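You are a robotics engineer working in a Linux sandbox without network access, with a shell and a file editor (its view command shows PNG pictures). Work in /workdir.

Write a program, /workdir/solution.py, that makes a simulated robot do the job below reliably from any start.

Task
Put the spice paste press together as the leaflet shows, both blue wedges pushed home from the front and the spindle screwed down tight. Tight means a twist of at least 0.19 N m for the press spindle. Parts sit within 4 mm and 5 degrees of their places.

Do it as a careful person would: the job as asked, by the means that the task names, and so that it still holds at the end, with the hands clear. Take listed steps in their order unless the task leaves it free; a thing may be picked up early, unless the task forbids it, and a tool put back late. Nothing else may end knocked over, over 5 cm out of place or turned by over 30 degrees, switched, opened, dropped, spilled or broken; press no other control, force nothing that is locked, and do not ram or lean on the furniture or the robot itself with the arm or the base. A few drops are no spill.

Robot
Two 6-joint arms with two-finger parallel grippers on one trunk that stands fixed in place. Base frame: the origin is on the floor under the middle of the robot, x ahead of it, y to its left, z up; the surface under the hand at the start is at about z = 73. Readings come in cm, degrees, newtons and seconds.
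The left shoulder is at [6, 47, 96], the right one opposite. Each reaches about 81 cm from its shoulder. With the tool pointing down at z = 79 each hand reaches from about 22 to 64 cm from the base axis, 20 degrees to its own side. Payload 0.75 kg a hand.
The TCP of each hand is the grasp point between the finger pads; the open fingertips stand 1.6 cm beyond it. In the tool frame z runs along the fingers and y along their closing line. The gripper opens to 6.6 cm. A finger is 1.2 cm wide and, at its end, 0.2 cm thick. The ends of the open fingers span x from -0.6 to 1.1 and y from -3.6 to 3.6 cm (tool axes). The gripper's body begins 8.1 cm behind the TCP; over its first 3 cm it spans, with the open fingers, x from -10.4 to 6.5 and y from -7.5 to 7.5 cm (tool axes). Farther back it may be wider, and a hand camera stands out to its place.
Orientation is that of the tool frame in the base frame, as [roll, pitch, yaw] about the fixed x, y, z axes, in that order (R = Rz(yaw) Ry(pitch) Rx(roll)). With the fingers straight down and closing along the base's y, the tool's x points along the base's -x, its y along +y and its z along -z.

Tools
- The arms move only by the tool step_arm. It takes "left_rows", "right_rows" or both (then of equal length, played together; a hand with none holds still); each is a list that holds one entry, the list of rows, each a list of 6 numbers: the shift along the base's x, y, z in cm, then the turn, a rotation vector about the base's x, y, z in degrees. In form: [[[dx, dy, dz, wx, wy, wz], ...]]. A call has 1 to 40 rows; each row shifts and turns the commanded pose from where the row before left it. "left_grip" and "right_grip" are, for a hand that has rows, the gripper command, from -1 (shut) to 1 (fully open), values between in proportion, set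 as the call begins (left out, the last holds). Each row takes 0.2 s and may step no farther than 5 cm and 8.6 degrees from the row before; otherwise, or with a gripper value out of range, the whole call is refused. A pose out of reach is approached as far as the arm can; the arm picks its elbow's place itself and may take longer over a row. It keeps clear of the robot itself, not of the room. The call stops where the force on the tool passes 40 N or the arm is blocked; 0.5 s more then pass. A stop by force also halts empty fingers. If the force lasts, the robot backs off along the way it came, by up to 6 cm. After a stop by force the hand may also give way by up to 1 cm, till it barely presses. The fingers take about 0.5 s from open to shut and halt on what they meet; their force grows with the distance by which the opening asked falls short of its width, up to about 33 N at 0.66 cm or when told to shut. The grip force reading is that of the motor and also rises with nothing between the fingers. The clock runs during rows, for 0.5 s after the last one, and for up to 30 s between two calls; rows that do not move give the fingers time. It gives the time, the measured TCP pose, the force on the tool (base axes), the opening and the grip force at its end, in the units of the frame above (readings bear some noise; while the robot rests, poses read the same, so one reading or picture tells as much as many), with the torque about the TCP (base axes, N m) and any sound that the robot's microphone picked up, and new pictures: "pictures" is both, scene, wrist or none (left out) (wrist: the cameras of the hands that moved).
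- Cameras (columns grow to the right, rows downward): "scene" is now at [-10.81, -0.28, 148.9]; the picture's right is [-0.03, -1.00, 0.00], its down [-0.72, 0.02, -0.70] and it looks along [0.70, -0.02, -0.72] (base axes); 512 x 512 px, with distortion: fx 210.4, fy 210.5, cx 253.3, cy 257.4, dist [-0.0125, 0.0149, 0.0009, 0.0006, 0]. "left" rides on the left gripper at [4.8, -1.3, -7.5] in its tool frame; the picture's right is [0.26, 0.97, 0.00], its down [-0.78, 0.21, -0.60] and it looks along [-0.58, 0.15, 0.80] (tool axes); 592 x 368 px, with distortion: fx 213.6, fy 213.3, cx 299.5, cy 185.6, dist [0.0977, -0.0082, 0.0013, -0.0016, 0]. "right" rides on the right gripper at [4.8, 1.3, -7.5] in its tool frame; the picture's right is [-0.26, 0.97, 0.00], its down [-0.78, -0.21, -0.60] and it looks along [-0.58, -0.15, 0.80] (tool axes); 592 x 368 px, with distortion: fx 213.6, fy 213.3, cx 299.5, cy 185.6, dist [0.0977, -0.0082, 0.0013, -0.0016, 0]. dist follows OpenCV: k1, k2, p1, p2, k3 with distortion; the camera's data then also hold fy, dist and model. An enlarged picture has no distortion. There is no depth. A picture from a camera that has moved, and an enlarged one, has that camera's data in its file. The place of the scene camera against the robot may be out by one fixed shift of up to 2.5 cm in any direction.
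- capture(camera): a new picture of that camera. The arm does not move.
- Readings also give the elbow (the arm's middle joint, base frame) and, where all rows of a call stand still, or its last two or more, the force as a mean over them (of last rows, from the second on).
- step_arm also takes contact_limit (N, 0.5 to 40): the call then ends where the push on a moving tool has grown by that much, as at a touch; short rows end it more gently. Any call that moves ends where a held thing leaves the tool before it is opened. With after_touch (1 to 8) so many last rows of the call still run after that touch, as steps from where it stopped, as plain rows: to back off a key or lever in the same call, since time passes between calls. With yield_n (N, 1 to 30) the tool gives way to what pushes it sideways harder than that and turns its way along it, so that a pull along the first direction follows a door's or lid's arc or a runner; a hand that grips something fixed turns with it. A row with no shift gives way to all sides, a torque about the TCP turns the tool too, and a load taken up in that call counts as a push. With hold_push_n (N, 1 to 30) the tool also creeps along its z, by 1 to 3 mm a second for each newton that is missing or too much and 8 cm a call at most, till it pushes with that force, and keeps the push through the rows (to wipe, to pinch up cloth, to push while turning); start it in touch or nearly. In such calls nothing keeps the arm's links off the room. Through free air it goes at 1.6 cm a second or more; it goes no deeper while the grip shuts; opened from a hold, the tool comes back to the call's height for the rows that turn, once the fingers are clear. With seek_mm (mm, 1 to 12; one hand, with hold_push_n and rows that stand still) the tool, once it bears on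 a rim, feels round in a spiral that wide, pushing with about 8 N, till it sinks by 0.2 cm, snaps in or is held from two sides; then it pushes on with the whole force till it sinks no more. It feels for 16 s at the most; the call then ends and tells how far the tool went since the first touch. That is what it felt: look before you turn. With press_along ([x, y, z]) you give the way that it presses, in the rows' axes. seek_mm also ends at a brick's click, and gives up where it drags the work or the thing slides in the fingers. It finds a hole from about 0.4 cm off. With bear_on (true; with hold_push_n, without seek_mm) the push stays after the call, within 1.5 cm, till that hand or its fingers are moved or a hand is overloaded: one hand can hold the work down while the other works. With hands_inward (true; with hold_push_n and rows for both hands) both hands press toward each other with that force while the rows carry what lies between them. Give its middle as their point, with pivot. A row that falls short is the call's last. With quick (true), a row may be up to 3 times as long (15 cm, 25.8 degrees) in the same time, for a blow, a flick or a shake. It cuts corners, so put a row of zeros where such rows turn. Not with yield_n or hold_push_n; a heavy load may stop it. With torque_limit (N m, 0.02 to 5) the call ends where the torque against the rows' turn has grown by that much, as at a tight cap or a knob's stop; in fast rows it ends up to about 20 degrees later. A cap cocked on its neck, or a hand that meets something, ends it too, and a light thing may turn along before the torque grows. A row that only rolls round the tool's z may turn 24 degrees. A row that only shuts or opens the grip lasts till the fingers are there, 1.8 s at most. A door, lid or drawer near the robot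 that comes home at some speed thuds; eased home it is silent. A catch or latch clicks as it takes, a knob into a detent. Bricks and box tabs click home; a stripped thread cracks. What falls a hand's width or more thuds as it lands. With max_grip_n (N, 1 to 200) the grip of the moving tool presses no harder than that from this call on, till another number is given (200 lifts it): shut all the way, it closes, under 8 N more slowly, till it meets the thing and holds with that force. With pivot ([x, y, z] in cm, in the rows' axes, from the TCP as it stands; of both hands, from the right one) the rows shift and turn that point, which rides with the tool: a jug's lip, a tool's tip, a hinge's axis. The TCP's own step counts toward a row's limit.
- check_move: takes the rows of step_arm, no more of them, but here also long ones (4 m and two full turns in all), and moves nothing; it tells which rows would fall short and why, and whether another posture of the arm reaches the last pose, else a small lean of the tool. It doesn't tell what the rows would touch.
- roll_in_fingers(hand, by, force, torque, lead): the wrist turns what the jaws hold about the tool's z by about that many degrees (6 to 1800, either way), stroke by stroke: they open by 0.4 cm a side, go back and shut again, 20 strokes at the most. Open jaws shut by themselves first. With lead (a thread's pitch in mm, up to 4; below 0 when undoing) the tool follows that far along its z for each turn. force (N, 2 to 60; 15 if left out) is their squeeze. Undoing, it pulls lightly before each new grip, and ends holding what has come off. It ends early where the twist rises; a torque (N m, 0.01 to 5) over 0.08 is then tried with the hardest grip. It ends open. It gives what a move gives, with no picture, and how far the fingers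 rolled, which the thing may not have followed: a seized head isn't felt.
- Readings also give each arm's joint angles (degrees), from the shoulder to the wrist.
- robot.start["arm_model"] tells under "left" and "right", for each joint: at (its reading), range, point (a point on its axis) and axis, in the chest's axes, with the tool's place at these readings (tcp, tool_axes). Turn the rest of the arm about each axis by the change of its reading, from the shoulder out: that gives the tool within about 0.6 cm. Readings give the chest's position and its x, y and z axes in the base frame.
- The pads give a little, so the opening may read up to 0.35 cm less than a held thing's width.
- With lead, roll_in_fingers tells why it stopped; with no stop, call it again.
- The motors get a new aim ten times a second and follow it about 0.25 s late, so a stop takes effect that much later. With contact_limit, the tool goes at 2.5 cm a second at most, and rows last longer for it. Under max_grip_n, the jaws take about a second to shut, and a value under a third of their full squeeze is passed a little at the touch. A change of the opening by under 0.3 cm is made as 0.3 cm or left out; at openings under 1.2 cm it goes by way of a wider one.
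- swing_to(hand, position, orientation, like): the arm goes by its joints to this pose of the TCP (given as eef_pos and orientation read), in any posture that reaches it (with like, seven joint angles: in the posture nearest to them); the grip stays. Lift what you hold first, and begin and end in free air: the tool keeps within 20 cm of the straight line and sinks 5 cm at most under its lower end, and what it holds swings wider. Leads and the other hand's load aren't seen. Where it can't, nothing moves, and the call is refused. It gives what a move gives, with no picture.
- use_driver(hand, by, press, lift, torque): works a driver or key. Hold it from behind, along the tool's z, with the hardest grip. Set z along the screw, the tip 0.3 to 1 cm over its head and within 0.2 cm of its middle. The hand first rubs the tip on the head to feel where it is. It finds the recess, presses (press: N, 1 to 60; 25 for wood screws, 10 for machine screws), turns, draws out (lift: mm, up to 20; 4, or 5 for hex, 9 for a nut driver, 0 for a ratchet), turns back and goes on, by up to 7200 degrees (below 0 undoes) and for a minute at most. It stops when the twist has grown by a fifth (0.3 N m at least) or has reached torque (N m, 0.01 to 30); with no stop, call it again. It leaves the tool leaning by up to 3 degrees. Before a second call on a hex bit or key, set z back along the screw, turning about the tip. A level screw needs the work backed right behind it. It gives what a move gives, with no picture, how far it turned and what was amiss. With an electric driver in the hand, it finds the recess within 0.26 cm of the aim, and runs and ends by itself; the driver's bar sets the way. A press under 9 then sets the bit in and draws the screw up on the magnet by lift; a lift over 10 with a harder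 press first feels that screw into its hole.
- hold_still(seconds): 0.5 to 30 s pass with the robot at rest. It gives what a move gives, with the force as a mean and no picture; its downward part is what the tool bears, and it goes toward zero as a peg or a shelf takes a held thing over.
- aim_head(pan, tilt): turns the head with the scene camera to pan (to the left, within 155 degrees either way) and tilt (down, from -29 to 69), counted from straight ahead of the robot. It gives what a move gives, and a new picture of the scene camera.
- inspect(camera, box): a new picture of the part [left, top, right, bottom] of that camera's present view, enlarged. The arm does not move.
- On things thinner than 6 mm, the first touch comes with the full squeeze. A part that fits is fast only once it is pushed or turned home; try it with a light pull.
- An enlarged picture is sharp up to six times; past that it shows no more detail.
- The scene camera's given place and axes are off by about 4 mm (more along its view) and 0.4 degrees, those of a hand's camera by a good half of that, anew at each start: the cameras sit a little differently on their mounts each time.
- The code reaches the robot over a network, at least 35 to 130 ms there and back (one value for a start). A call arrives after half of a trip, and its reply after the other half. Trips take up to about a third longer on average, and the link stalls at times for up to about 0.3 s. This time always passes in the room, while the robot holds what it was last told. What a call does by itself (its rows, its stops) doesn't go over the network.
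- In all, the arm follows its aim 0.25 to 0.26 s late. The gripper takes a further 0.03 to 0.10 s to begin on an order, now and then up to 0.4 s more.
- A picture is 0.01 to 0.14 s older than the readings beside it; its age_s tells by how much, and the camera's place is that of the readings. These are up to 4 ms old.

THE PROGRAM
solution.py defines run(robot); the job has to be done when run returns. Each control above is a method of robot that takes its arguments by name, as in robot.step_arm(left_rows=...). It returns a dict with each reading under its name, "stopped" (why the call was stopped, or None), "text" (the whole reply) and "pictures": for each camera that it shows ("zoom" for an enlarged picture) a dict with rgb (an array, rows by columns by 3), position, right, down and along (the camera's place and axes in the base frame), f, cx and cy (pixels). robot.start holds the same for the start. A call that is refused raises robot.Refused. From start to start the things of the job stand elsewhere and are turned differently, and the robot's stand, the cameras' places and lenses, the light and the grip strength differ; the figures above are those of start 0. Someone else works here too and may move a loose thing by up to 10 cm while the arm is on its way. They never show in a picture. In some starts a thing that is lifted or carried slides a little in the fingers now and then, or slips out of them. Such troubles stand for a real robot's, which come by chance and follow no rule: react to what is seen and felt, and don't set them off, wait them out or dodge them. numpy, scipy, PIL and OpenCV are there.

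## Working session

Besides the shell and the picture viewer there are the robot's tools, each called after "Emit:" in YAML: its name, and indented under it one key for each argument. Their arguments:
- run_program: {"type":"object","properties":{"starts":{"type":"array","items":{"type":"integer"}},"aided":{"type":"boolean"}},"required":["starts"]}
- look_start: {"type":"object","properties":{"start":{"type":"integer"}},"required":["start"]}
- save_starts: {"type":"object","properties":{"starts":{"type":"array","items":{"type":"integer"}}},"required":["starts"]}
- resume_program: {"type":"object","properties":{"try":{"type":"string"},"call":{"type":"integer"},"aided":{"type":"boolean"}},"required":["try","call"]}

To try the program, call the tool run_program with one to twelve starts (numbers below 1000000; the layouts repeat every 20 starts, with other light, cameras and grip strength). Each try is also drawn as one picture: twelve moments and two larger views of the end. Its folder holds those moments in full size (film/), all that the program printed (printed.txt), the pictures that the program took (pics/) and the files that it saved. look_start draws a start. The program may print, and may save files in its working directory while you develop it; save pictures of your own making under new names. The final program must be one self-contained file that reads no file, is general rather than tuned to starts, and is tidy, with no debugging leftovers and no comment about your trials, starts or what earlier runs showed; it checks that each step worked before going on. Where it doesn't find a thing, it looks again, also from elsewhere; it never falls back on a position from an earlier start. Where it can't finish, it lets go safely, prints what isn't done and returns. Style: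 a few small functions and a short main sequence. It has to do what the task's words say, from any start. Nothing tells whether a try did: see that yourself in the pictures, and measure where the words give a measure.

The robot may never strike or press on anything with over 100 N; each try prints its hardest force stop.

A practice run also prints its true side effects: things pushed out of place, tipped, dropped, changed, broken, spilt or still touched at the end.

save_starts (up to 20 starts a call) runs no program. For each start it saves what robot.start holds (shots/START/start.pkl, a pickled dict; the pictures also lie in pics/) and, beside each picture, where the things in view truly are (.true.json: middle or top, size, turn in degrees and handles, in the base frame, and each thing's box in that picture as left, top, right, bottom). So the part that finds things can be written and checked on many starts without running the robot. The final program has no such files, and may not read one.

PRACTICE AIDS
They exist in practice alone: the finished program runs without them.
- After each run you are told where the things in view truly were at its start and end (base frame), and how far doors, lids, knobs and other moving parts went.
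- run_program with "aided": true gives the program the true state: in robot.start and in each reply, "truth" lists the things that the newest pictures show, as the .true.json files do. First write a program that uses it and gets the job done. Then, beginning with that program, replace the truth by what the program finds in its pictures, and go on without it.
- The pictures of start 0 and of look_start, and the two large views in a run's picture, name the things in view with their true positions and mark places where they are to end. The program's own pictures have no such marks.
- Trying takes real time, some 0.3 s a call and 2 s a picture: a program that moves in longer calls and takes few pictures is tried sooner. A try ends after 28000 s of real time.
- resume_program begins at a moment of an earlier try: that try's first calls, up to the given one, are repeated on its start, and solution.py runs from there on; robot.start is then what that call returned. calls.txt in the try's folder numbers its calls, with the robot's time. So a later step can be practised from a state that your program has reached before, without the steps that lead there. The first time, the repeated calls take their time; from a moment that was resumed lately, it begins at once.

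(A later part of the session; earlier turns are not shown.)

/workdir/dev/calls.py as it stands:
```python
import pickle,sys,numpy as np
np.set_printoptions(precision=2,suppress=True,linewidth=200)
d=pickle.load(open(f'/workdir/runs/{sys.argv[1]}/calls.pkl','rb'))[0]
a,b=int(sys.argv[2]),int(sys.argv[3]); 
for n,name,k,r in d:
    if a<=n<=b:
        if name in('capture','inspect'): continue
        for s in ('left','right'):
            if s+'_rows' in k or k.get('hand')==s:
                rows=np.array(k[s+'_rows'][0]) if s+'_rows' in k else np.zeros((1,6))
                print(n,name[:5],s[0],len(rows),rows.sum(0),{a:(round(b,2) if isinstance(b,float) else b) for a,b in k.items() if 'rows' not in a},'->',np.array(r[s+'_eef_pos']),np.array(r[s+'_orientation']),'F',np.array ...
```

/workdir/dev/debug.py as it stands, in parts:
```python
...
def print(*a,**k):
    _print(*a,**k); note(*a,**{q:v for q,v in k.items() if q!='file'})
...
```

```bash
cd /workdir
awk '/picked pressure/{p=1} p' runs/035_start25/log.txt | cut -c1-210 | head -70
```

```text
== picked pressure plate: call 388 t=821s
   truth base [32.8, 1.5] -1; moufra -0.0 0.0 78.2 y0 t0; londiv -0.1 -0.0 78.2 y0 t0; shodiv -0.0 0.0 78.2 y0 t0; redblo 2.3 3.3 78.8 y0 t0; redblo -2.4 3.5 78.8 y-1 t0; blablo 2.2 -3.4 78.8 y0 t0; blablo -2.3
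    look@393 r [0.73/31 held 0.77/116] [0.78/2138 held 0.82/330] d[-0.01  0.04 -0.14 -0.23  0.3  -0.2 ] s[0.26 0.61] grasp[-0.01 -0.02  0.01  0.32  0.02  0.23]
    look@397 r [0.73/63 held 0.76/115] [0.78/2074 held 0.80/333] d[-0.02 -0.02  0.03 -0.06  0.05  0.07] s[0.07 0.2 ] grasp[-0.   -0.02  0.    0.39  0.04  0.24]
  align [0.   0.   9.55]: out 0.01 off 0.14 [-0.09  0.05 -0.05  0.31  0.07 -0.23]
    look@400 r [0.58/104 held 0.77/115] [0.76/1893 held 0.83/332] d[ 0.   -0.06 -0.03  0.24  0.23 -0.22] s[0.1  0.26] grasp[ 0.   -0.02 -0.01  0.25  0.06  0.24]
  align [0.   0.   7.15]: out 0.19 off 0.14 [-0.08  0.06  0.16  0.02  0.39  0.2 ]
    look@403 r [0.74/133 held 0.77/115] [0.77/1712 held 0.82/301] d[-0.    0.03 -0.01  0.12  0.2   0.  ] s[0.12 0.29] grasp[-0.01 -0.04  0.02  0.19 -0.02  0.15]
  align [0.   0.   4.45]: out 0.00 off 0.24 [ 0.17  0.05 -0.01 -0.03 -0.13  0.34]
    look@407 r [0.74/149 held 0.77/115] [0.76/1601 held 0.84/290] d[-0.03 -0.02 -0.03 -0.04  0.01 -0.05] s[0.09 0.23] grasp[-0.01 -0.03  0.01  0.14 -0.    0.15]
  align [0.   0.   3.55]: out 0.04 off 0.05 [-0.03  0.04  0.01  0.16 -0.11 -0.04]
    look@410 r [0.74/192 held 0.77/109] [0.76/1463 held 0.83/293] d[ 0.01 -0.    0.01  0.03  0.07 -0.07] s[0.08 0.21] grasp[-0.15 -0.03  0.05  0.31  5.18  0.15]
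  push [0.  0.  2.5]: out 3.56 off 0.22 [ 0.02  0.17  2.52  5.48  0.05 -0.03] [-2.  -5.2 -1.3]
    look@415 r [0.71/155 held 0.77/118] [0.75/1568 held 0.84/290] d[-0.02  0.01 -0.1  -0.07  0.46 -0.07] s[0.17 0.42] grasp[-0.16 -0.04  0.08  0.36  5.6   0.01]
  align [-0.01 -0.02  3.55]: out 0.10 off 0.08 [-0.03  0.04 -0.07  0.83  0.27  0.22]
    look@418 r [0.72/146 held 0.75/117] [0.75/1528 held 0.83/292] d[-0.    0.   -0.02  0.05  0.04 -0.07] s[0.07 0.19] grasp[-0.15 -0.04  0.07  0.44  5.23  0.02]
  push [-0.01 -0.02  2.5 ]: out 3.44 off 0.24 [ 0.1   0.19  3.34  0.46 -0.37  0.26] [-10.8 -19.6   1.7]
  slipped 0.61 0.77 [-0.2  -0.03  0.1   0.6   6.15 -0.1 ]
    look@424 r [0.74/141 held 0.77/114] [0.76/1583 held 0.79/291] d[ 0.01  0.02 -0.01  0.04  0.02 -0.06] s[0.08 0.21] grasp[ 0.   -0.01 -0.01 -0.09  0.07  0.07]
  align [0.04 0.01 3.55]: out 0.38 off 0.11 [ 0.04  0.09  0.18  1.04 -0.05 -0.1 ]
    look@427 r [0.71/149 held 0.77/114] [0.75/1554 held 0.82/290] d[-0.01 -0.02 -0.01 -0.15  0.1  -0.1 ] s[0.09 0.23] grasp[-0.   -0.01 -0.01 -0.23  0.11  0.12]
  align [0.04 0.01 3.55]: out -0.01 off 0.12 [-0.02 -0.09 -0.03 -0.06 -0.2   0.26]
  slipped 0.56 0.76 [-0.2  -0.01  0.06  0.08  6.04  0.13]
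    look@430 r [0.72/190 held 0.76/105] [0.75/1420 held 0.84/286] d[ 0.06 -0.01 -0.01  0.05  0.06 -0.08] s[0.07 0.19] grasp[ 0.01 -0.01 -0.02 -0.12  0.05  0.1 ]
  push [0.04 0.01 2.5 ]: out 3.66 off 0.14 [-0.04  0.07  2.57  5.66  0.6  -0.16] [-4.4 -7.8 -1. ]
    look@436 r [0.68/145 held 0.76/112] [0.75/1503 held 0.78/271] d[ 0.22  0.12 -0.24  0.09  0.08  0.04] s[0.21 0.49] grasp[ 0.16 -0.   -0.04 -0.42 -3.84  0.04]
  align [-0.05  0.03  3.55]: out 1.58 off 0.38 [-0.2  -0.31  0.78 -4.22 -0.13 -0.24]
    look@441 r [0.71/151 held 0.76/113] [0.74/1551 held 0.84/288] d[-0.15 -0.08  0.04  0.01  0.26 -0.23] s[0.2  0.47] grasp[ 0.15 -0.01 -0.02 -0.38 -3.8   0.04]
  align [-0.05  0.03  3.55]: out 0.18 off 0.19 [-0.09 -0.14  0.08  0.52 -0.03  0.12]
    look@446 r [0.67/147 held 0.76/112] [0.76/1535 held 0.76/286] d[ 0.03  0.01 -0.03 -0.07  0.14 -0.05] s[0.11 0.28] grasp[ 0.14 -0.01 -0.02 -0.46 -3.82  0.06]
  align [-0.05  0.03  3.55]: out 0.18 off 0.04 [ 0.04 -0.01  0.17 -0.02 -0.17  0.02]
    look@449 r [0.71/173 held 0.76/108] [0.75/1436 held 0.84/291] d[-0.   -0.01 -0.01  0.04  0.05 -0.04] s[0.09 0.23] grasp[ 0.09 -0.01 -0.01 -0.24 -1.42  0.06]
  push [-0.05  0.03  2.5 ]: out 3.56 off 0.21 [ 0.03  0.19  3.04  2.78 -0.03  0.12] [ 6.7 12.8  0.5]
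    look@453 r [0.76/150 held 0.77/110] [0.75/1477 held 0.77/280] d[-0.06 -0.05 -0.02 -0.04  0.23 -0.07] s[0.17 0.4 ] grasp[ 0.08 -0.01 -0.01 -0.39 -1.36  0.02]
  align [ 0.03 -0.08  3.55]: out 0.10 off 0.08 [ 0.01 -0.08  0.07  0.1  -0.24 -0.03]
    look@456 r [0.73/181 held 0.76/106] [0.75/1346 held 0.83/288] d[-0.01 -0.02  0.    0.07  0.11 -0.01] s[0.08 0.21] grasp[-0.06 -0.    0.01 -0.15  3.73 -0.  ]
  push [ 0.03 -0.08  2.5 ]: out 3.69 off 0.22 [-0.01  0.17  2.66  5.38  0.33 -0.06] [1.7 2.9 1.8]
  slipped 0.28 0.75 [-0.03  0.01  0.01 -1.03 13.14 -1.98]
    look@462 r [0.63/242 held 0.74/99] [0.53/1341 held 0.82/266] d[ 0.17  0.1  -0.12  0.03 -0.82  0.13] s[0.14 0.35] grasp[ 0.01 -0.02  0.01 -0.01  0.35  0.35]
  align [0.03 0.09 3.55]: out 1.57 off 1.15 [-0.51 -0.62 -0.05  8.51 -0.47  1.6 ]
   !! call 463 step_arm ['right hand out of reach, approached as far as the arm can: row 3 (row 3: joint 2 at its end (1 is at the shoulder); short by 0.3 cm and 2.0 degrees)']
  slipped 0.30 0.73 [ 0.07  0.02  0.02 -1.4  12.85 -2.1 ]
    look@467 r [0.49/283 held 0.74/110] [0.38/1217 held 0.78/264] d[-0.06 -0.01  0.03  0.33  0.14  0.51] s[0.14 0.33] grasp[-0.01 -0.05  0.04 -0.58 -0.24 -0.03]
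  align [0.03 0.09 3.55]: out 1.87 off 3.66 [-1.77 -2.73 -0.4  11.88 -1.13  1.51]
   !! call 470 step_arm ['right hand out of reach, approached as far as the arm can: row 2 (row 2: joint 5 at its end (1 is at the shoulder); short by 0.4 cm and 0.0 degrees)']
  slipped 0.36 0.74 [-0.07 -0.02  0.11 -2.35 13.22 -0.67]
    look@472 r [0.64/180 held 0.73/90] [0.29/1288 held 0.77/178] d[-0.05 -0.11 -0.11  0.16 -0.28 -0.14] s[0.17 0.41] grasp[ 0.   -0.01 -0.02 -0.21 -0.07  0.06]
  align [0.03 0.09 3.55]: out 2.01 off 6.65 [-2.89 -5.42 -0.79 14.48 -2.27  1.46]
Looking again: the pressure plate cannot be brought to its place
== lost: call 473 t=991s
   truth base [30.1, -4.2] 1; moufra 0.0 0.1 78.2 y0 t0; londiv 0.0 0.1 78.2 y0 t0; shodiv 0.1 -0.0 78.2 y0 t0; redblo 2.3 3.4 78.8 y0 t0; redblo -2.2 3.5 78.8 y-1 t0; blablo 2.2 -3.3 78.8 y0 t0; blablo -2.2 -3
   !! call 474 step_arm ['stops so far: 1, the hardest at 40 N', 'stopped in row 8 (right hand): the force on the tool passed its limit at 40 N (the readings are from after the stop); the commanded pose is now 
Looking again: stopped in row 8 (right hand): the force on the tool passed its limit at 40 N (the readings are from after the stop)
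== lost: call 474 t=996s
   truth base [30.1, -4.2] 1; moufra 0.0 0.1 78.2 y0 t0; londiv 0.0 0.1 78.2 y0 t0; shodiv 0.1 -0.0 78.2 y0 t0; redblo 2.3 3.4 78.8 y0 t0; redblo -2.2 3.5 78.8 y-1 t0; blablo 2.2 -3.3 78.8 y0 t0; blablo -2.2 -3
   !! call 475 step_arm ['right hand out of reach, approached as far as the arm can: row 3 (row 3: joint 5 at its end (1 is at the shoulder); short by 0.7 cm and 1.0 degrees)', 'stops so far: 1, the hardest at 
   !! call 476 step_arm ['right hand out of reach, approached as far as the arm can: row 2 (row 2: joint 5 at its end (1 is at the shoulder); short by 0.7 cm and 1.0 degrees)', 'stops so far: 1, the hardest at 
gone: base
base 1.13 Traceback (most recent call last):
  File "solution.py", line 1613, in run
    try: main(robot,spy)
         ~~~~^^^^^^^^^^^
  File "solution.py", line 1627, in run
    persist(cell,mount,part); checkpoint(cell,'mounted '+part.name)
    ~~~~~~~^^^^^^^^^^^^^^^^^
  File "solution.py", line 1513, in persist
    recover(cell)
    ~~~~~~~^^^^^^
  File "solution.py", line 1505, in recover
    cell.review()
```

```bash
cd /workdir; for s in 20 21 22 23 24 26 27 28 29; do echo "== $s"; awk '/picked pressure/{p=1} /mounted pressure/{p=0} p' runs/035_start$s/log.txt | grep -v "look@\|truth" | grep "push\|3.55\]\|!!\|Look" | cut -c1-130 | tail -8; done; python3 - <<'E'
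import cv2
a=cv2.imread('runs/035_start25/look0410.jpg'); print(a.shape); cv2.imwrite('/tmp/a.jpg',a)
E
```

```text
== 20
  align [0.   0.   3.55]: out -0.05 off 0.12 [-0.   -0.11 -0.1  -0.26 -0.03  0.11]
  push [0.  0.  2.5]: out 2.56 off 0.12 [-0.05 -0.1   2.29 -1.37  0.13 -0.01] [3.6 5.  0.7]
  push [0.   0.   1.56]: out 1.38 off 0.13 [-0.1   0.03  1.31 -0.27  0.42 -0.09] [10.9 18.9 -4.9]
  push [0.   0.   0.38]: out 0.79 off 0.08 [ 0.    0.06  0.77  0.07  0.02 -0.18] [ 4.2  7.1 -1.2]
  push [ 0.    0.   -0.21]: out 0.33 off 0.11 [-0.03  0.09  0.28  0.21  0.05  0.13] [ 4.2  6.1 -1.8]
== 21
  align [0.   0.   3.55]: out 0.20 off 0.04 [ 0.02  0.    0.12  0.36 -0.42  0.09]
  push [0.  0.  2.5]: out 3.13 off 0.10 [-0.09  0.    2.48  3.37  0.37 -0.06] [-10.5 -16.1  -4. ]
  align [-0.01 -0.02  3.55]: out 0.14 off 0.05 [-0.02 -0.04  0.1   0.17 -0.33  0.05]
  push [-0.01 -0.02  2.5 ]: out 2.47 off 0.14 [-0.06 -0.11  2.43 -0.25 -0.02  0.07] [-1.8 -2.3 -0.4]
  push [0.   0.   1.47]: out 1.55 off 0.06 [ 0.05 -0.01  1.46 -0.46 -0.15 -0.08] [0.3 0.3 0.9]
  push [0.   0.   0.55]: out 0.90 off 0.14 [ 0.08  0.11  0.86  0.15 -0.08 -0.06] [10.1 16.7 -2.4]
  push [ 0.   0.  -0.1]: out 0.13 off 0.11 [ 0.01  0.11  0.12 -0.04 -0.14  0.02] [11.4 20.3 -2.1]
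== 22
  align [0.   0.   3.55]: out 0.28 off 0.11 [ 0.    0.1   0.24  0.12 -0.27 -0.17]
  align [0.   0.   3.55]: out -0.04 off 0.10 [ 0.04  0.07 -0.06 -0.12  0.01  0.13]
  push [0.  0.  2.5]: out 3.61 off 0.22 [-0.02  0.14  2.53  5.67  0.34 -0.32] [ 7.7 13.   0.2]
  align [-0.01 -0.02  3.55]: out 0.03 off 0.06 [ 0.02  0.06 -0.02  0.18  0.2   0.03]
  push [-0.01 -0.02  2.5 ]: out 2.34 off 0.14 [-0.08 -0.09  2.16  0.91  0.16 -0.11] [ 0.3 -0.9 -6.9]
  push [0.   0.   1.34]: out 1.18 off 0.11 [ 0.05 -0.06  1.07 -0.57  0.01  0.2 ] [-2.4 -3.1 -0.6]
  push [0.   0.   0.18]: out 0.17 off 0.09 [ 0.01 -0.07  0.15 -0.08 -0.13  0.21] [ 2.6  6.8 -6.2]
== 23
  align [0.   0.   3.55]: out 0.17 off 0.09 [-0.05  0.07  0.12  0.2  -0.32 -0.05]
  push [0.  0.  2.5]: out 2.23 off 0.28 [-0.19 -0.13  2.05 -0.82  0.48  0.25] [ -8.2 -13.7  -1.1]
  push [0.   0.   1.23]: out 1.26 off 0.10 [ 0.03  0.06  1.22 -0.18  0.11 -0.27] [ 4.7  9.1 -1.4]
  push [0.   0.   0.26]: out 0.23 off 0.07 [ 0.02  0.06  0.19  0.17 -0.21  0.07] [ 6.   9.1 -1.4]
== 24
  align [0.   0.   3.55]: out 0.15 off 0.07 [ 0.03  0.05  0.11  0.19 -0.18 -0.09]
  push [0.  0.  2.5]: out 3.60 off 0.31 [-0.05  0.18  2.42  6.22  0.2  -0.52] [-6.2 -8.6 -0.5]
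  align [-0.01 -0.02  3.55]: out -0.04 off 0.15 [-0.09  0.05 -0.06 -0.06  0.32 -0.26]
  align [-0.01 -0.02  3.55]: out 0.39 off 0.07 [-0.02 -0.03  0.17  1.17 -0.01 -0.18]
  align [-0.01 -0.02  3.55]: out -0.01 off 0.08 [-0.03 -0.04 -0.05  0.05 -0.47  0.19]
  push [-0.01 -0.02  2.5 ]: out 2.12 off 0.15 [-0.08 -0.12  2.03 -0.46  0.03 -0.02] [3.5 8.3 0.5]
  push [0.   0.   1.12]: out 1.05 off 0.11 [ 0.05  0.06  0.96 -0.44 -0.01  0.2 ] [ 8.1 18.  -2.5]
  push [0.   0.   0.05]: out 0.17 off 0.14 [ 0.03  0.11  0.16 -0.05  0.17  0.24] [ 3.9  6.5 -5.1]
== 26
  align [0.   0.   3.55]: out 0.11 off 0.08 [ 0.01  0.05  0.09  0.08 -0.12  0.19]
  push [0.  0.  2.5]: out 2.63 off 0.04 [-0.    0.03  2.62  0.04 -0.04  0.05] [2.9 3.1 1.2]
  push [0.   0.   1.63]: out 1.68 off 0.05 [ 0.02  0.04  1.64 -0.18 -0.14 -0.07] [1.1 0.4 0.3]
  push [0.   0.   0.68]: out 0.58 off 0.11 [ 0.08  0.04  0.55  0.1  -0.2  -0.1 ] [3.  6.2 0.8]
  push [ 0.    0.   -0.42]: out 0.13 off 0.15 [ 0.09  0.11  0.11 -0.09 -0.19 -0.07] [ 3.6  5.7 13.6]
== 27
  align [0.04 0.01 3.55]: out 0.89 off 0.82 [-0.47 -0.1  -0.06  4.95 -0.42  1.7 ]
   !! call 492 step_arm ['stopped in row 3 (right hand): the held thing left the tool; the commanded pose is now the measured one'
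Looking again: stopped in row 3 (right hand): the held thing left the tool
long  0.84 Looking again: the long divider was not found
long  0.85 Looking again: the long divider was not found
long  0.84 Looking again: the long divider was not found
long  0.85 Looking again: the long divider was not found
long  0.84 Looking again: the long divider was not found
== 28
  align [0.   0.   3.55]: out -0.10 off 0.08 [-0.03 -0.03 -0.12  0.05 -0.22 -0.22]
  push [0.  0.  2.5]: out 2.86 off 0.09 [-0.01  0.04  2.82 -0.13 -0.18 -0.3 ] [0.6 0.5 0.8]
  push [0.   0.   1.86]: out 2.07 off 0.10 [-0.    0.09  2.02  0.25 -0.17 -0.06] [2.2 3.7 0.5]
  push [0.   0.   1.07]: out 1.54 off 0.16 [ 0.1   0.11  1.5   0.17 -0.25  0.06] [1.1 1.8 0.8]
  push [0.   0.   0.54]: out 0.77 off 0.11 [ 0.08  0.06  0.72  0.22 -0.12  0.09] [1.5 3.3 1. ]
  push [ 0.    0.   -0.23]: out 0.15 off 0.15 [ 0.11  0.08  0.09  0.24 -0.22  0.11] [1.9 2.5 5.5]
== 29
(552, 1440, 3)
```

View /tmp/a.jpg

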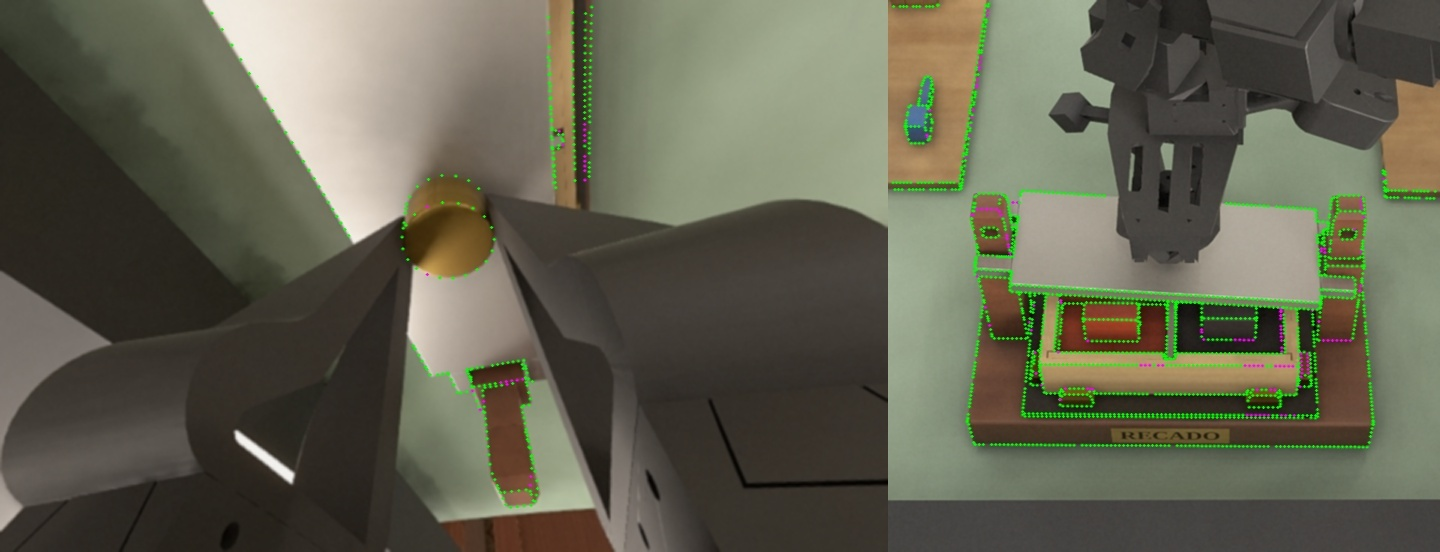

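```bash
cd /workdir; echo 27; awk '/picked pressure/{p=1} p' runs/035_start27/log.txt | grep -v "look@\|truth" | cut -c1-150 | sed -n 4,16p; echo 29; awk '/mounted black/{p++} p>1' runs/035_start29/log.txt | grep -v "truth" | cut -c1-220 | head -30;  python3 dev/calls.py 035_start29 420 432 | cut -c1-200
```

```text
27
  align [0.   0.   4.45]: out 0.01 off 0.08 [ 0.03  0.06 -0.06  0.35 -0.15  0.12]
  align [0.   0.   3.55]: out -0.09 off 0.05 [ 0.02  0.02 -0.11 -0.06 -0.18  0.14]
  push [0.  0.  2.5]: out 3.57 off 0.31 [-0.03  0.25  2.63  4.94 -0.06 -0.18] [2.1 4.9 1.6]
  align [-0.01 -0.02  3.55]: out 0.62 off 0.29 [ 0.03  0.28  0.38  1.23 -0.28 -0.14]
  align [-0.01 -0.02  3.55]: out 0.00 off 0.12 [-0.07 -0.08 -0.03 -0.19  0.02  0.1 ]
  align [-0.01 -0.02  3.55]: out -0.05 off 0.08 [ 0.05 -0.03 -0.07  0.05 -0.12  0.1 ]
  slipped 0.35 0.78 [-0.33  0.17  0.08 -0.37 12.26 -0.09]
  push [-0.01 -0.02  2.5 ]: out 3.66 off 0.18 [ 0.02  0.1   2.44  6.48 -0.15  0.17] [2.3 4.8 2. ]
  slipped 0.36 0.78 [ 0.32  0.   -0.09 -0.75  5.55 -1.89]
  align [0.04 0.01 3.55]: out 0.89 off 0.82 [-0.47 -0.1  -0.06  4.95 -0.42  1.7 ]
   !! call 492 step_arm ['stopped in row 3 (right hand): the held thing left the tool; the commanded pose is now the measured one']
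Looking again: stopped in row 3 (right hand): the held thing left the tool
== lost: call 493 t=1040s
29
== mounted black block: call 414 t=941s
grip pressure plate right at [-0.28  0.    3.06] x [ 0.79  0.   -0.61] z [-0.61  0.   -0.79] q [ 24.  55.  66. -34.  30.  57.] [  28.   43.   94.   17.   79. -156.] cost 1.00
grip pressure plate right at [ 0.   -0.35  2.85] x [0. 1. 0.] z [ 0.  0. -1.] q [ 37.  25. 121.  -0.  35. 132.] [ 62.  53.  47.   0.  81. 157.] cost 0.37
    look@418 r [0.74/437] d[ 0.13 -0.09 -0.2  -0.08  0.   -0.1 ] s[0.28 0.68]
    look@420 r [0.74/381] d[-0.08 -0.03  0.07  0.02  0.04 -0.01] s[0.17 0.44]
    look@425 r [0.74/229] d[-0.06 -0.01 -0.03  0.01  0.11  0.02] s[0.16 0.39]
closed 2.44 2.6
    look@428 r [0.00/0 held 0.72/206] d[ 0.  0.  0. -0. -0.  0.] s[0.14 0.35] grasp[-0.02  0.   -0.02 -0.01 -0.55 -0.04]
   !! call 429 step_arm ['stops so far: 1, the hardest at 40 N', 'stopped in row 5 (right hand): the force on the tool passed its limit at 40 N (the readings are from after the stop); the commanded pose is now the measur
Looking again: stopped in row 5 (right hand): the force on the tool passed its limit at 40 N (the readings are from after the stop)
== lost: call 429 t=969s
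   !! call 430 step_arm ['stops so far: 2, the hardest at 40 N', 'stopped in row 10 (right hand): the force on the tool passed its limit at 40 N (the readings are from after the stop); the commanded pose is now the measu
Looking again: stopped in row 10 (right hand): the force on the tool passed its limit at 40 N (the readings are from after the stop)
== lost: call 430 t=973s
== picked pressure plate: call 440 t=998s
Traceback (most recent call last):
  File "solution.py", line 1613, in run
    try: main(robot,spy)
         ~~~~^^^^^^^^^^^
  File "solution.py", line 1627, in run
    persist(cell,mount,part); checkpoint(cell,'mounted '+part.name)
    ~~~~~~~^^^^^^^^^^^^^^^^^
  File "solution.py", line 1514, in persist
    return step(cell, *arguments)
  File "solution.py", line 1434, in mount
    insert(cell, arm)
    ~~~~~~^^^^^^^^^^^
  File "solution.py", line 1375, in insert
    present(cell, arm, hover)
    ~~~~~~~^^^^^^^^^^^^^^^^^^
421 step_ r 4 [ 1.82 -0.01 -2.27  0.15  0.06  0.4 ] {} -> [ 66.93 -24.95  76.62] [177.1  36.8 171.7] F [-13.   -5.9   3.3] w 4.8 
422 step_ r 6 [ 0.39  0.07  2.41  0.75 -1.6   0.12] {} -> [ 66.9  -25.08  76.6 ] [177.4  36.6 171.9] F [11.7  5.5 -6.1] w 4.8 
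423 step_ r 5 [-0.32 -0.19 -1.42 -0.35  1.14  0.1 ] {} -> [ 66.8  -25.31  76.36] [177.3  36.  172.2] F [ 4.7  2.7 -2. ] w 4.8 
424 step_ r 3 [ 0.21  0.32  0.39  0.04 -0.63  0.04] {} -> [ 66.86 -25.31  76.42] [177.2  36.1 172. ] F [-5.8 -3.3 -1.6] w 4.8 
426 step_ r 1 [0 0 0 0 0 0] {'right_grip': -1.0} -> [ 66.95 -25.32  76.52] [177.   36.4 171.7] F [6.4 3.7 0.2] w 2.44 
427 step_ r 7 [-0.12 -0.23  5.37  0.43 -0.42 -0.19] {} -> [ 66.57 -25.5   80.08] [177.3  35.6 171.6] F [  9.7   4.8 -10. ] w 2.44 
429 step_ r 5 [-2.99 -0.1   7.32 -0.01  0.41 -0.01] {} -> [ 63.7  -25.92  82.97] [-179.9   31.9  173.2] F [ 0.1 -0.6 -0.9] w 2.44 stopped in row 5 (right hand): the force on the tool passed its limit 
430 step_ r 31 [-40.18 -17.87  21.01   5.77  30.22  -0.09] {} -> [ 60.74 -29.02  82.7 ] [-174.7   25.   173.1] F [-7.9 -2.7 -1.7] w 2.44 stopped in row 10 (right hand): the force on the tool passed it
431 step_ r 28 [-37.22 -14.77  21.28   9.33  22.66   1.97] {} -> [ 24.55 -43.35 105.54] [178.7   2.9 174.2] F [6.8 2.4 1.1] w 2.44 
432 step_ r 5 [-0.79 -0.33 -2.82 -1.58  7.04  0.83] {} -> [ 23.62 -43.59 103.15] [-179.5   -2.8  175.2] F [-0.1  1.6  0.3] w 2.44 
```

```bash
cd /workdir; awk '/mounted short/{p=1} p' runs/035_start20/log.txt | awk '/mounted red/{q=1} q' | grep -v "truth" | cut -c1-200 | sed -n 1,60p
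```

```text
== mounted red block: call 237 t=562s
grip red block right at [ 0.   -0.35  4.55] x [0.   0.99 0.13] z [ 0.    0.13 -0.99] q [17. 40. 84.  4. 64. 11.] [ 63.  53.  54.   4.  67. 150.] cost 1.66
    look@240 r [0.76/677] d[-0.14  0.01 -0.18  0.06 -0.19  0.03] s[0.38 0.64]
    look@242 r [0.77/628] d[-0.01  0.01  0.05  0.31  0.11  0.04] s[0.16 0.36]
    look@244 r [0.77/621] d[ 0.02 -0.01 -0.02  0.05  0.13  0.04] s[0.12 0.29]
closed 1.1 1.2
    look@247 r [0.77/386 held 0.75/70] d[-0.01 -0.   -0.06 -0.14 -0.07  0.  ] s[0.14 0.32] grasp[ 0.03 -0.03 -0.03  0.2  -0.64 -0.08]
== picked red block: call 247 t=584s
    look@252 r [0.75/427 held 0.69/70] [0.76/1644 held 0.69/30] d[-0.04 -0.08  0.03 -0.19 -0.24  0.18] s[0.32 0.67] grasp[ 0.05 -0.01 -0.06  0.41  0.06 -0.1 ]
    look@257 r [0.76/468 held 0.66/70] [0.77/1647 held 0.70/35] d[-0.02 -0.02  0.02 -0.18  0.03 -0.  ] s[0.07 0.2 ] grasp[ 0.07  0.01 -0.09  0.09  0.31 -0.04]
  align [0.   0.   5.75]: out 0.32 off 0.15 [ 0.07  0.13  0.25  0.7  -0.89 -0.01]
    look@261 r [0.74/449 held 0.69/69] [0.78/1581 held 0.72/31] d[ 0.01  0.05  0.05  0.48 -0.05  0.03] s[0.07 0.2 ] grasp[ 0.06 -0.01 -0.09  0.18 -0.1  -0.02]
  align [0.   0.   4.65]: out -0.01 off 0.08 [-0.06 -0.03 -0.04 -0.48  0.35 -0.22]
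    look@266 r [0.69/452 held 0.68/69] [0.77/1544 held 0.73/34] d[-0.01  0.05  0.07  0.43 -0.19  0.06] s[0.09 0.24] grasp[ 0.07 -0.01 -0.11  0.13 -0.71  0.41]
  align [0.   0.   3.75]: out 0.12 off 0.14 [ 0.09  0.07  0.09 -0.45  0.28 -0.34]
    look@269 r [0.70/459 held 0.68/68] [0.77/1523 held 0.74/45] d[-0.01  0.04  0.04  0.38  0.05  0.04] s[0.09 0.23] grasp[ 0.07 -0.   -0.06  0.24 -0.71  0.2 ]
  align [0.   0.   3.75]: out -0.03 off 0.06 [ 0.04  0.   -0.04  0.14  0.26  0.21]
    look@272 r [0.72/412 held 0.69/71] [0.76/1462 held 0.60/18] d[ 0.03 -0.04 -0.03 -0.25 -0.04 -0.06] s[0.08 0.21] grasp[ 0.01 -0.01 -0.06  0.18  1.55  0.  ]
  push [0.  0.  2.7]: out 2.73 off 0.13 [-0.04  0.09  2.62  1.95 -0.04  0.58] [2.4 3.4 1.8]
    look@275 r [0.76/375 held 0.71/70] [0.76/1424 held 0.11/1] d[-0.01 -0.03 -0.03 -0.26 -0.05 -0.03] s[0.11 0.3 ] grasp[ 0.04  0.01 -0.15  0.02 -0.22  0.06]
  push [0.   0.   1.73]: out 1.88 off 0.17 [ 0.08 -0.15  1.77 -1.83 -0.29 -0.04] [ -8.4 -16.1  -0.5]
  slipped 0.59 0.72 [ 0.28  0.16 -0.84  1.21  0.68  0.35]
    look@278 r [0.76/363 held 0.72/62] [0.75/1327 held 0.35/4] d[-0.02 -0.04  0.02 -0.09  0.06  0.05] s[0.08 0.25] grasp[ 0.01  0.01 -0.02  0.19 -0.09  0.01]
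  push [0.   0.   0.88]: out 1.77 off 0.04 [ 0.02  0.02  1.68 -0.78  1.22 -0.18] [1.9 2.7 2.9]
    look@282 r [0.75/389 held 0.59/58] [0.75/1346 held 0.00/0] d[-0.    0.02  0.    0.01 -0.11 -0.09] s[0.1  0.29] grasp[-0.15 -0.13 -0.07  0.65  0.28 -0.34]
  push [0.3  0.3  0.77]: out 1.93 off 0.17 [ 0.09  0.1   1.83 -0.68  1.89  0.45] [-0.3 -1.4  5.2]
    look@286 r [0.79/364 held 0.73/64] [0.75/1320 held 0.53/12] d[-0.02  0.01  0.06 -0.12  0.18  0.02] s[0.11 0.3 ] grasp[ 0.04  0.04 -0.04 -0.42 -0.27  0.16]
  push [-0.3  -0.3   0.93]: out 1.90 off 0.09 [ 0.07  0.03  1.83 -0.9   0.59 -0.18] [-1.1 -3.1  3.1]
    look@290 r [0.76/345 held 0.60/67] [0.76/1358 held 0.59/14] d[ 0.01 -0.02 -0.07  0.1  -0.09  0.02] s[0.07 0.24] grasp[ 0.03 -0.14 -0.06  0.52 -0.12  0.01]
  push [ 0.3 -0.3  0.9]: out 1.92 off 0.08 [ 0.07  0.03  1.82 -0.78  1.6   0.08] [-0.7  2.3  4. ]
    look@294 r [0.76/354 held 0.64/45] [0.75/1293 held 0.00/0] d[ 0.04 -0.01  0.01  0.05 -0.17  0.04] s[0.08 0.25] grasp[ 0.05  0.05 -0.14 -0.21  0.03  0.08]
  push [-0.3   0.3   0.92]: out 1.90 off 0.25 [ 0.06  0.24  1.81 -1.16  0.96 -0.09] [2.6 3.3 3.6]
  slipped 0.62 0.74 [-0.06 -0.05  0.35 -0.91 -2.67 -0.28]
    look@300 r [0.72/401 held 0.72/61] [0.76/1425 held 0.51/11] d[-0.01  0.    0.04  0.01  0.03 -0.04] s[0.11 0.3 ] grasp[-0.01 -0.    0.04  0.02 -0.34  0.  ]
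  align [-0.01 -0.02  3.75]: out -0.46 off 0.19 [ 0.03 -0.17 -0.65 -3.   -0.8   0.17]
    look@303 r [0.73/444 held 0.70/66] [0.76/1465 held 0.63/41] d[-0.04  0.04  0.05  0.46 -0.16  0.13] s[0.12 0.33] grasp[-0.09 -0.05  0.22  0.3   0.51  0.21]
  align [-0.01 -0.02  3.75]: out -0.19 off 0.05 [-0.01 -0.02 -0.24  0.8   0.33 -0.58]
    look@306 r [0.74/408 held 0.71/61] [0.75/1414 held 0.54/21] d[-0.   -0.   -0.05 -0.12  0.06 -0.02] s[0.08 0.22] grasp[-0.02 -0.    0.01  0.23 -0.38  0.11]
  push [-0.01 -0.02  2.7 ]: out 3.03 off 0.09 [ 0.02 -0.07  2.98 -0.8  -0.03  0.32] [ -6.4 -15.3   0.4]
    look@309 r [0.77/385 held 0.70/61] [0.74/1356 held 0.54/20] d[ 0.01 -0.04 -0.03 -0.15 -0.25 -0.05] s[0.09 0.26] grasp[-0.01  0.01 -0.05 -0.22 -0.38  0.2 ]
  push [0.   0.   2.03]: out 2.32 off 0.09 [ 0.07 -0.04  2.28 -0.4  -0.57 -0.11] [4.  7.5 0.3]
    look@312 r [0.76/365 held 0.68/63] [0.75/1318 held 0.63/17] d[-0.01 -0.01  0.04 -0.2  -0.1   0.02] s[0.08 0.25] grasp[-0.06 -0.06  0.15  0.92 -0.11 -0.1 ]
  push [0.   0.   1.32]: out 1.24 off 0.16 [-0.09 -0.09  1.22  0.04  0.54  0.34] [1.2 3.  2.6]
    look@315 r [0.73/332 held 0.64/61] [0.75/1278 held 0.46/14] d[ 0.02 -0.02 -0.02  0.01  0.07  0.05] s[0.07 0.23] grasp[-0.05 -0.03  0.04  0.03 -0.35 -0.01]
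  push [0.   0.   0.24]: out 0.69 off 0.05 [-0.01 -0.05  0.67  0.31 -0.21  0.04] [ 0.5 -3.1  7.3]
    look@318 r [0.77/327 held 0.51/46] [0.75/1249 held 0.11/1] d[-0.03 -0.01 -0.01 -0.08  0.08 -0.04] s[0.06 0.22] grasp[ 0.01 -0.03  0.11  0.54 -0.02 -0.1 ]
  push [ 0.    0.   -0.31]: out 0.45 off 0.27 [ 0.03  0.26  0.39  1.1  -0.01  0.2 ] [ -5.9 -13.3   8.5]
    look@322 r [0.76/343 held 0.50/34] [0.74/1263 held 0.11/1] d[-0.03  0.03  0.04  0.08  0.21 -0.11] s[0.09 0.26] grasp[-0.04  0.01  0.   -0.12 -0.21  0.07]
  push [ 0.3   0.3  -0.55]: out 0.52 off 0.28 [ 0.19  0.19  0.47  0.77 -0.31  0.12] [ -6.4 -13.   14.9]
    look@326 r [0.77/314 held 0.62/59] [0.75/1261 held 0.52/15] d[ 0.03 -0.01 -0.02  0.06  0.1   0.07] s[0.1  0.27] grasp[ 0.05 -0.01  0.06  0.26  1.04 -0.07]
  push [-0.3  -0.3  -0.48]: out 0.61 off 0.23 [ 0.01  0.22  0.47  2.36 -0.26  0.26] [ 2.5  0.4 11.5]
    look@330 r [0.76/324 held 0.56/53] [0.75/1281 held 0.51/17] d[ 0.01  0.01  0.06 -0.02  0.02 -0.02] s[0.07 0.23] grasp[ 0.07  0.02 -0.08 -0.39  0.45  0.1 ]
  push [ 0.3  -0.3  -0.39]: out 0.71 off 0.29 [ 0.22  0.18  0.59  1.68 -0.81  0.08] [-5.4 -7.9  9.5]
    look@334 r [0.77/327 held 0.59/45] [0.75/1234 held 0.10/1] d[-0.01 -0.01 -0.03  0.05 -0.12  0.06] s[0.09 0.26] grasp[-0.03 -0.03  0.06  0.36 -0.25  0.02]
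  push [-0.3   0.3  -0.29]: out 0.48 off 0.19 [-0.    0.19  0.45  0.31 -0.17 -0.1 ] [ 0.1 -7.3  9.5]
    look@339 r [0.73/451 held 0.69/59] [0.76/1449 held 0.69/37] d[-0.01  0.06  0.09  0.53 -0.13  0.06] s[0.11 0.3 ] grasp[-0.14 -0.07  0.28  0.65 -0.06 -0.01]
  align [0.04 0.01 3.75]: out -0.42 off 0.07 [-0.05 -0.04 -0.44  0.08  0.44 -0.07]
    look@343 r [0.73/440 held 0.66/60] [0.76/1463 held 0.73/40] d[-0.    0.02 -0.02  0.1  -0.03 -0.01] s[0.07 0.19] grasp[-0.13 -0.08  0.3   0.59 -0.44 -0.01]
  align [0.04 0.01 3.75]: out -0.04 off 0.06 [-0.05 -0.03 -0.06 -0.39  0.06 -0.03]
    look@346 r [0.72/398 held 0.68/59] [0.74/1382 held 0.57/22] d[-0.   -0.06 -0.07 -0.23  0.06  0.05] s[0.09 0.24] grasp[-0.09 -0.04  0.05  0.44 -0.39 -0.04]
```

```bash
cd /workdir; python3 - <<'E'
import json,glob
for s in (0,9,4,7,13):
    f=sorted(glob.glob(f'/workdir/shots/{s}/pics/*scene*.true.json'))[0]
    d=json.load(open(f))
    print(s,[ {k:v for k,v in t.items() if k!='box'} for t in d['things'] if not any(w in t['name'] for w in ('press','divider','wedge','board','frame'))][:6] if s in (0,) else [(t['name'],t.get('centre'),t.get('handles')) for t in d['things'] if 'towel' in t['name']], [k for k in d if k!='things'])
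import cv2,numpy as np
a=cv2.imread('runs/035_start20/look0278.jpg'); b=cv2.imread(sorted(glob.glob('shots/9/pics/*scene.png'))[0])[110:320,190:420]
b=cv2.resize(b,None,fx=552/b.shape[0],fy=552/b.shape[0],interpolation=cv2.INTER_CUBIC)
cv2.imwrite('/tmp/a.jpg',np.hstack([a[:,100:800],b[:552]]))
E
```

```text
0 [] ['time_s']
9 [] ['time_s']
4 [] ['time_s']
7 [] ['time_s']
13 [] ['time_s']
```

View /tmp/a.jpg

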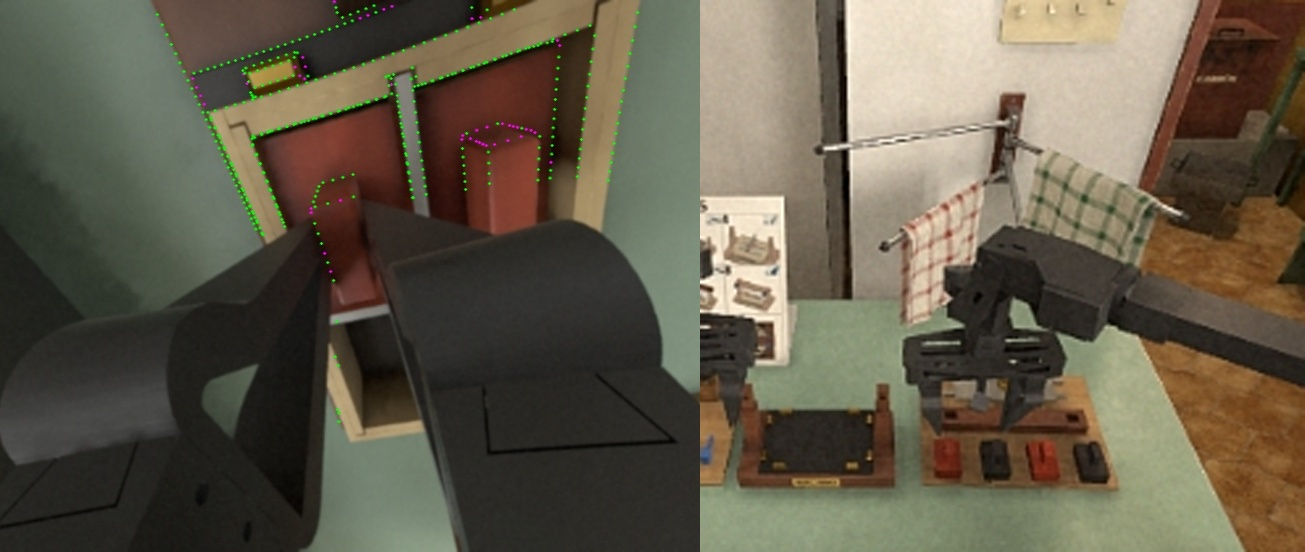

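```bash
cd /workdir; python3 - <<'E'
import glob,cv2,numpy as np,json
ims=[]
for s in (20,21,23,24,27,29):
    f=sorted(glob.glob(f'runs/035_start{s}/pics/*scene*.png'))[-1]
    a=cv2.imread(f); d=json.load(open(f[:-4]+'.json')); print(f,d['position'],d['along'])
    ims.append(cv2.resize(a[95:275,220:420],None,fx=2,fy=2,interpolation=cv2.INTER_CUBIC))
cv2.imwrite('/tmp/a.jpg',np.vstack([np.hstack(ims[:3]),np.hstack(ims[3:])]))
E
```

```text
runs/035_start20/pics/007_scene.png [-11.31, 0.01, 148.21] [0.6433, 0.0007, -0.7656]
runs/035_start21/pics/006_scene.png [-11.31, 0.01, 148.2] [0.6426, 0.0001, -0.7662]
runs/035_start23/pics/007_scene.png [-11.32, 0.01, 148.19] [0.6422, 0.0001, -0.7666]
runs/035_start24/pics/006_scene.png [-11.32, 0.02, 148.19] [0.6422, 0.0014, -0.7665]
runs/035_start27/pics/006_scene.png [-11.3, -0.0, 148.21] [0.6439, -0.0004, -0.7651]
runs/035_start29/pics/007_scene.png [-11.32, -0.0, 148.2] [0.6428, 0.0, -0.766]
```

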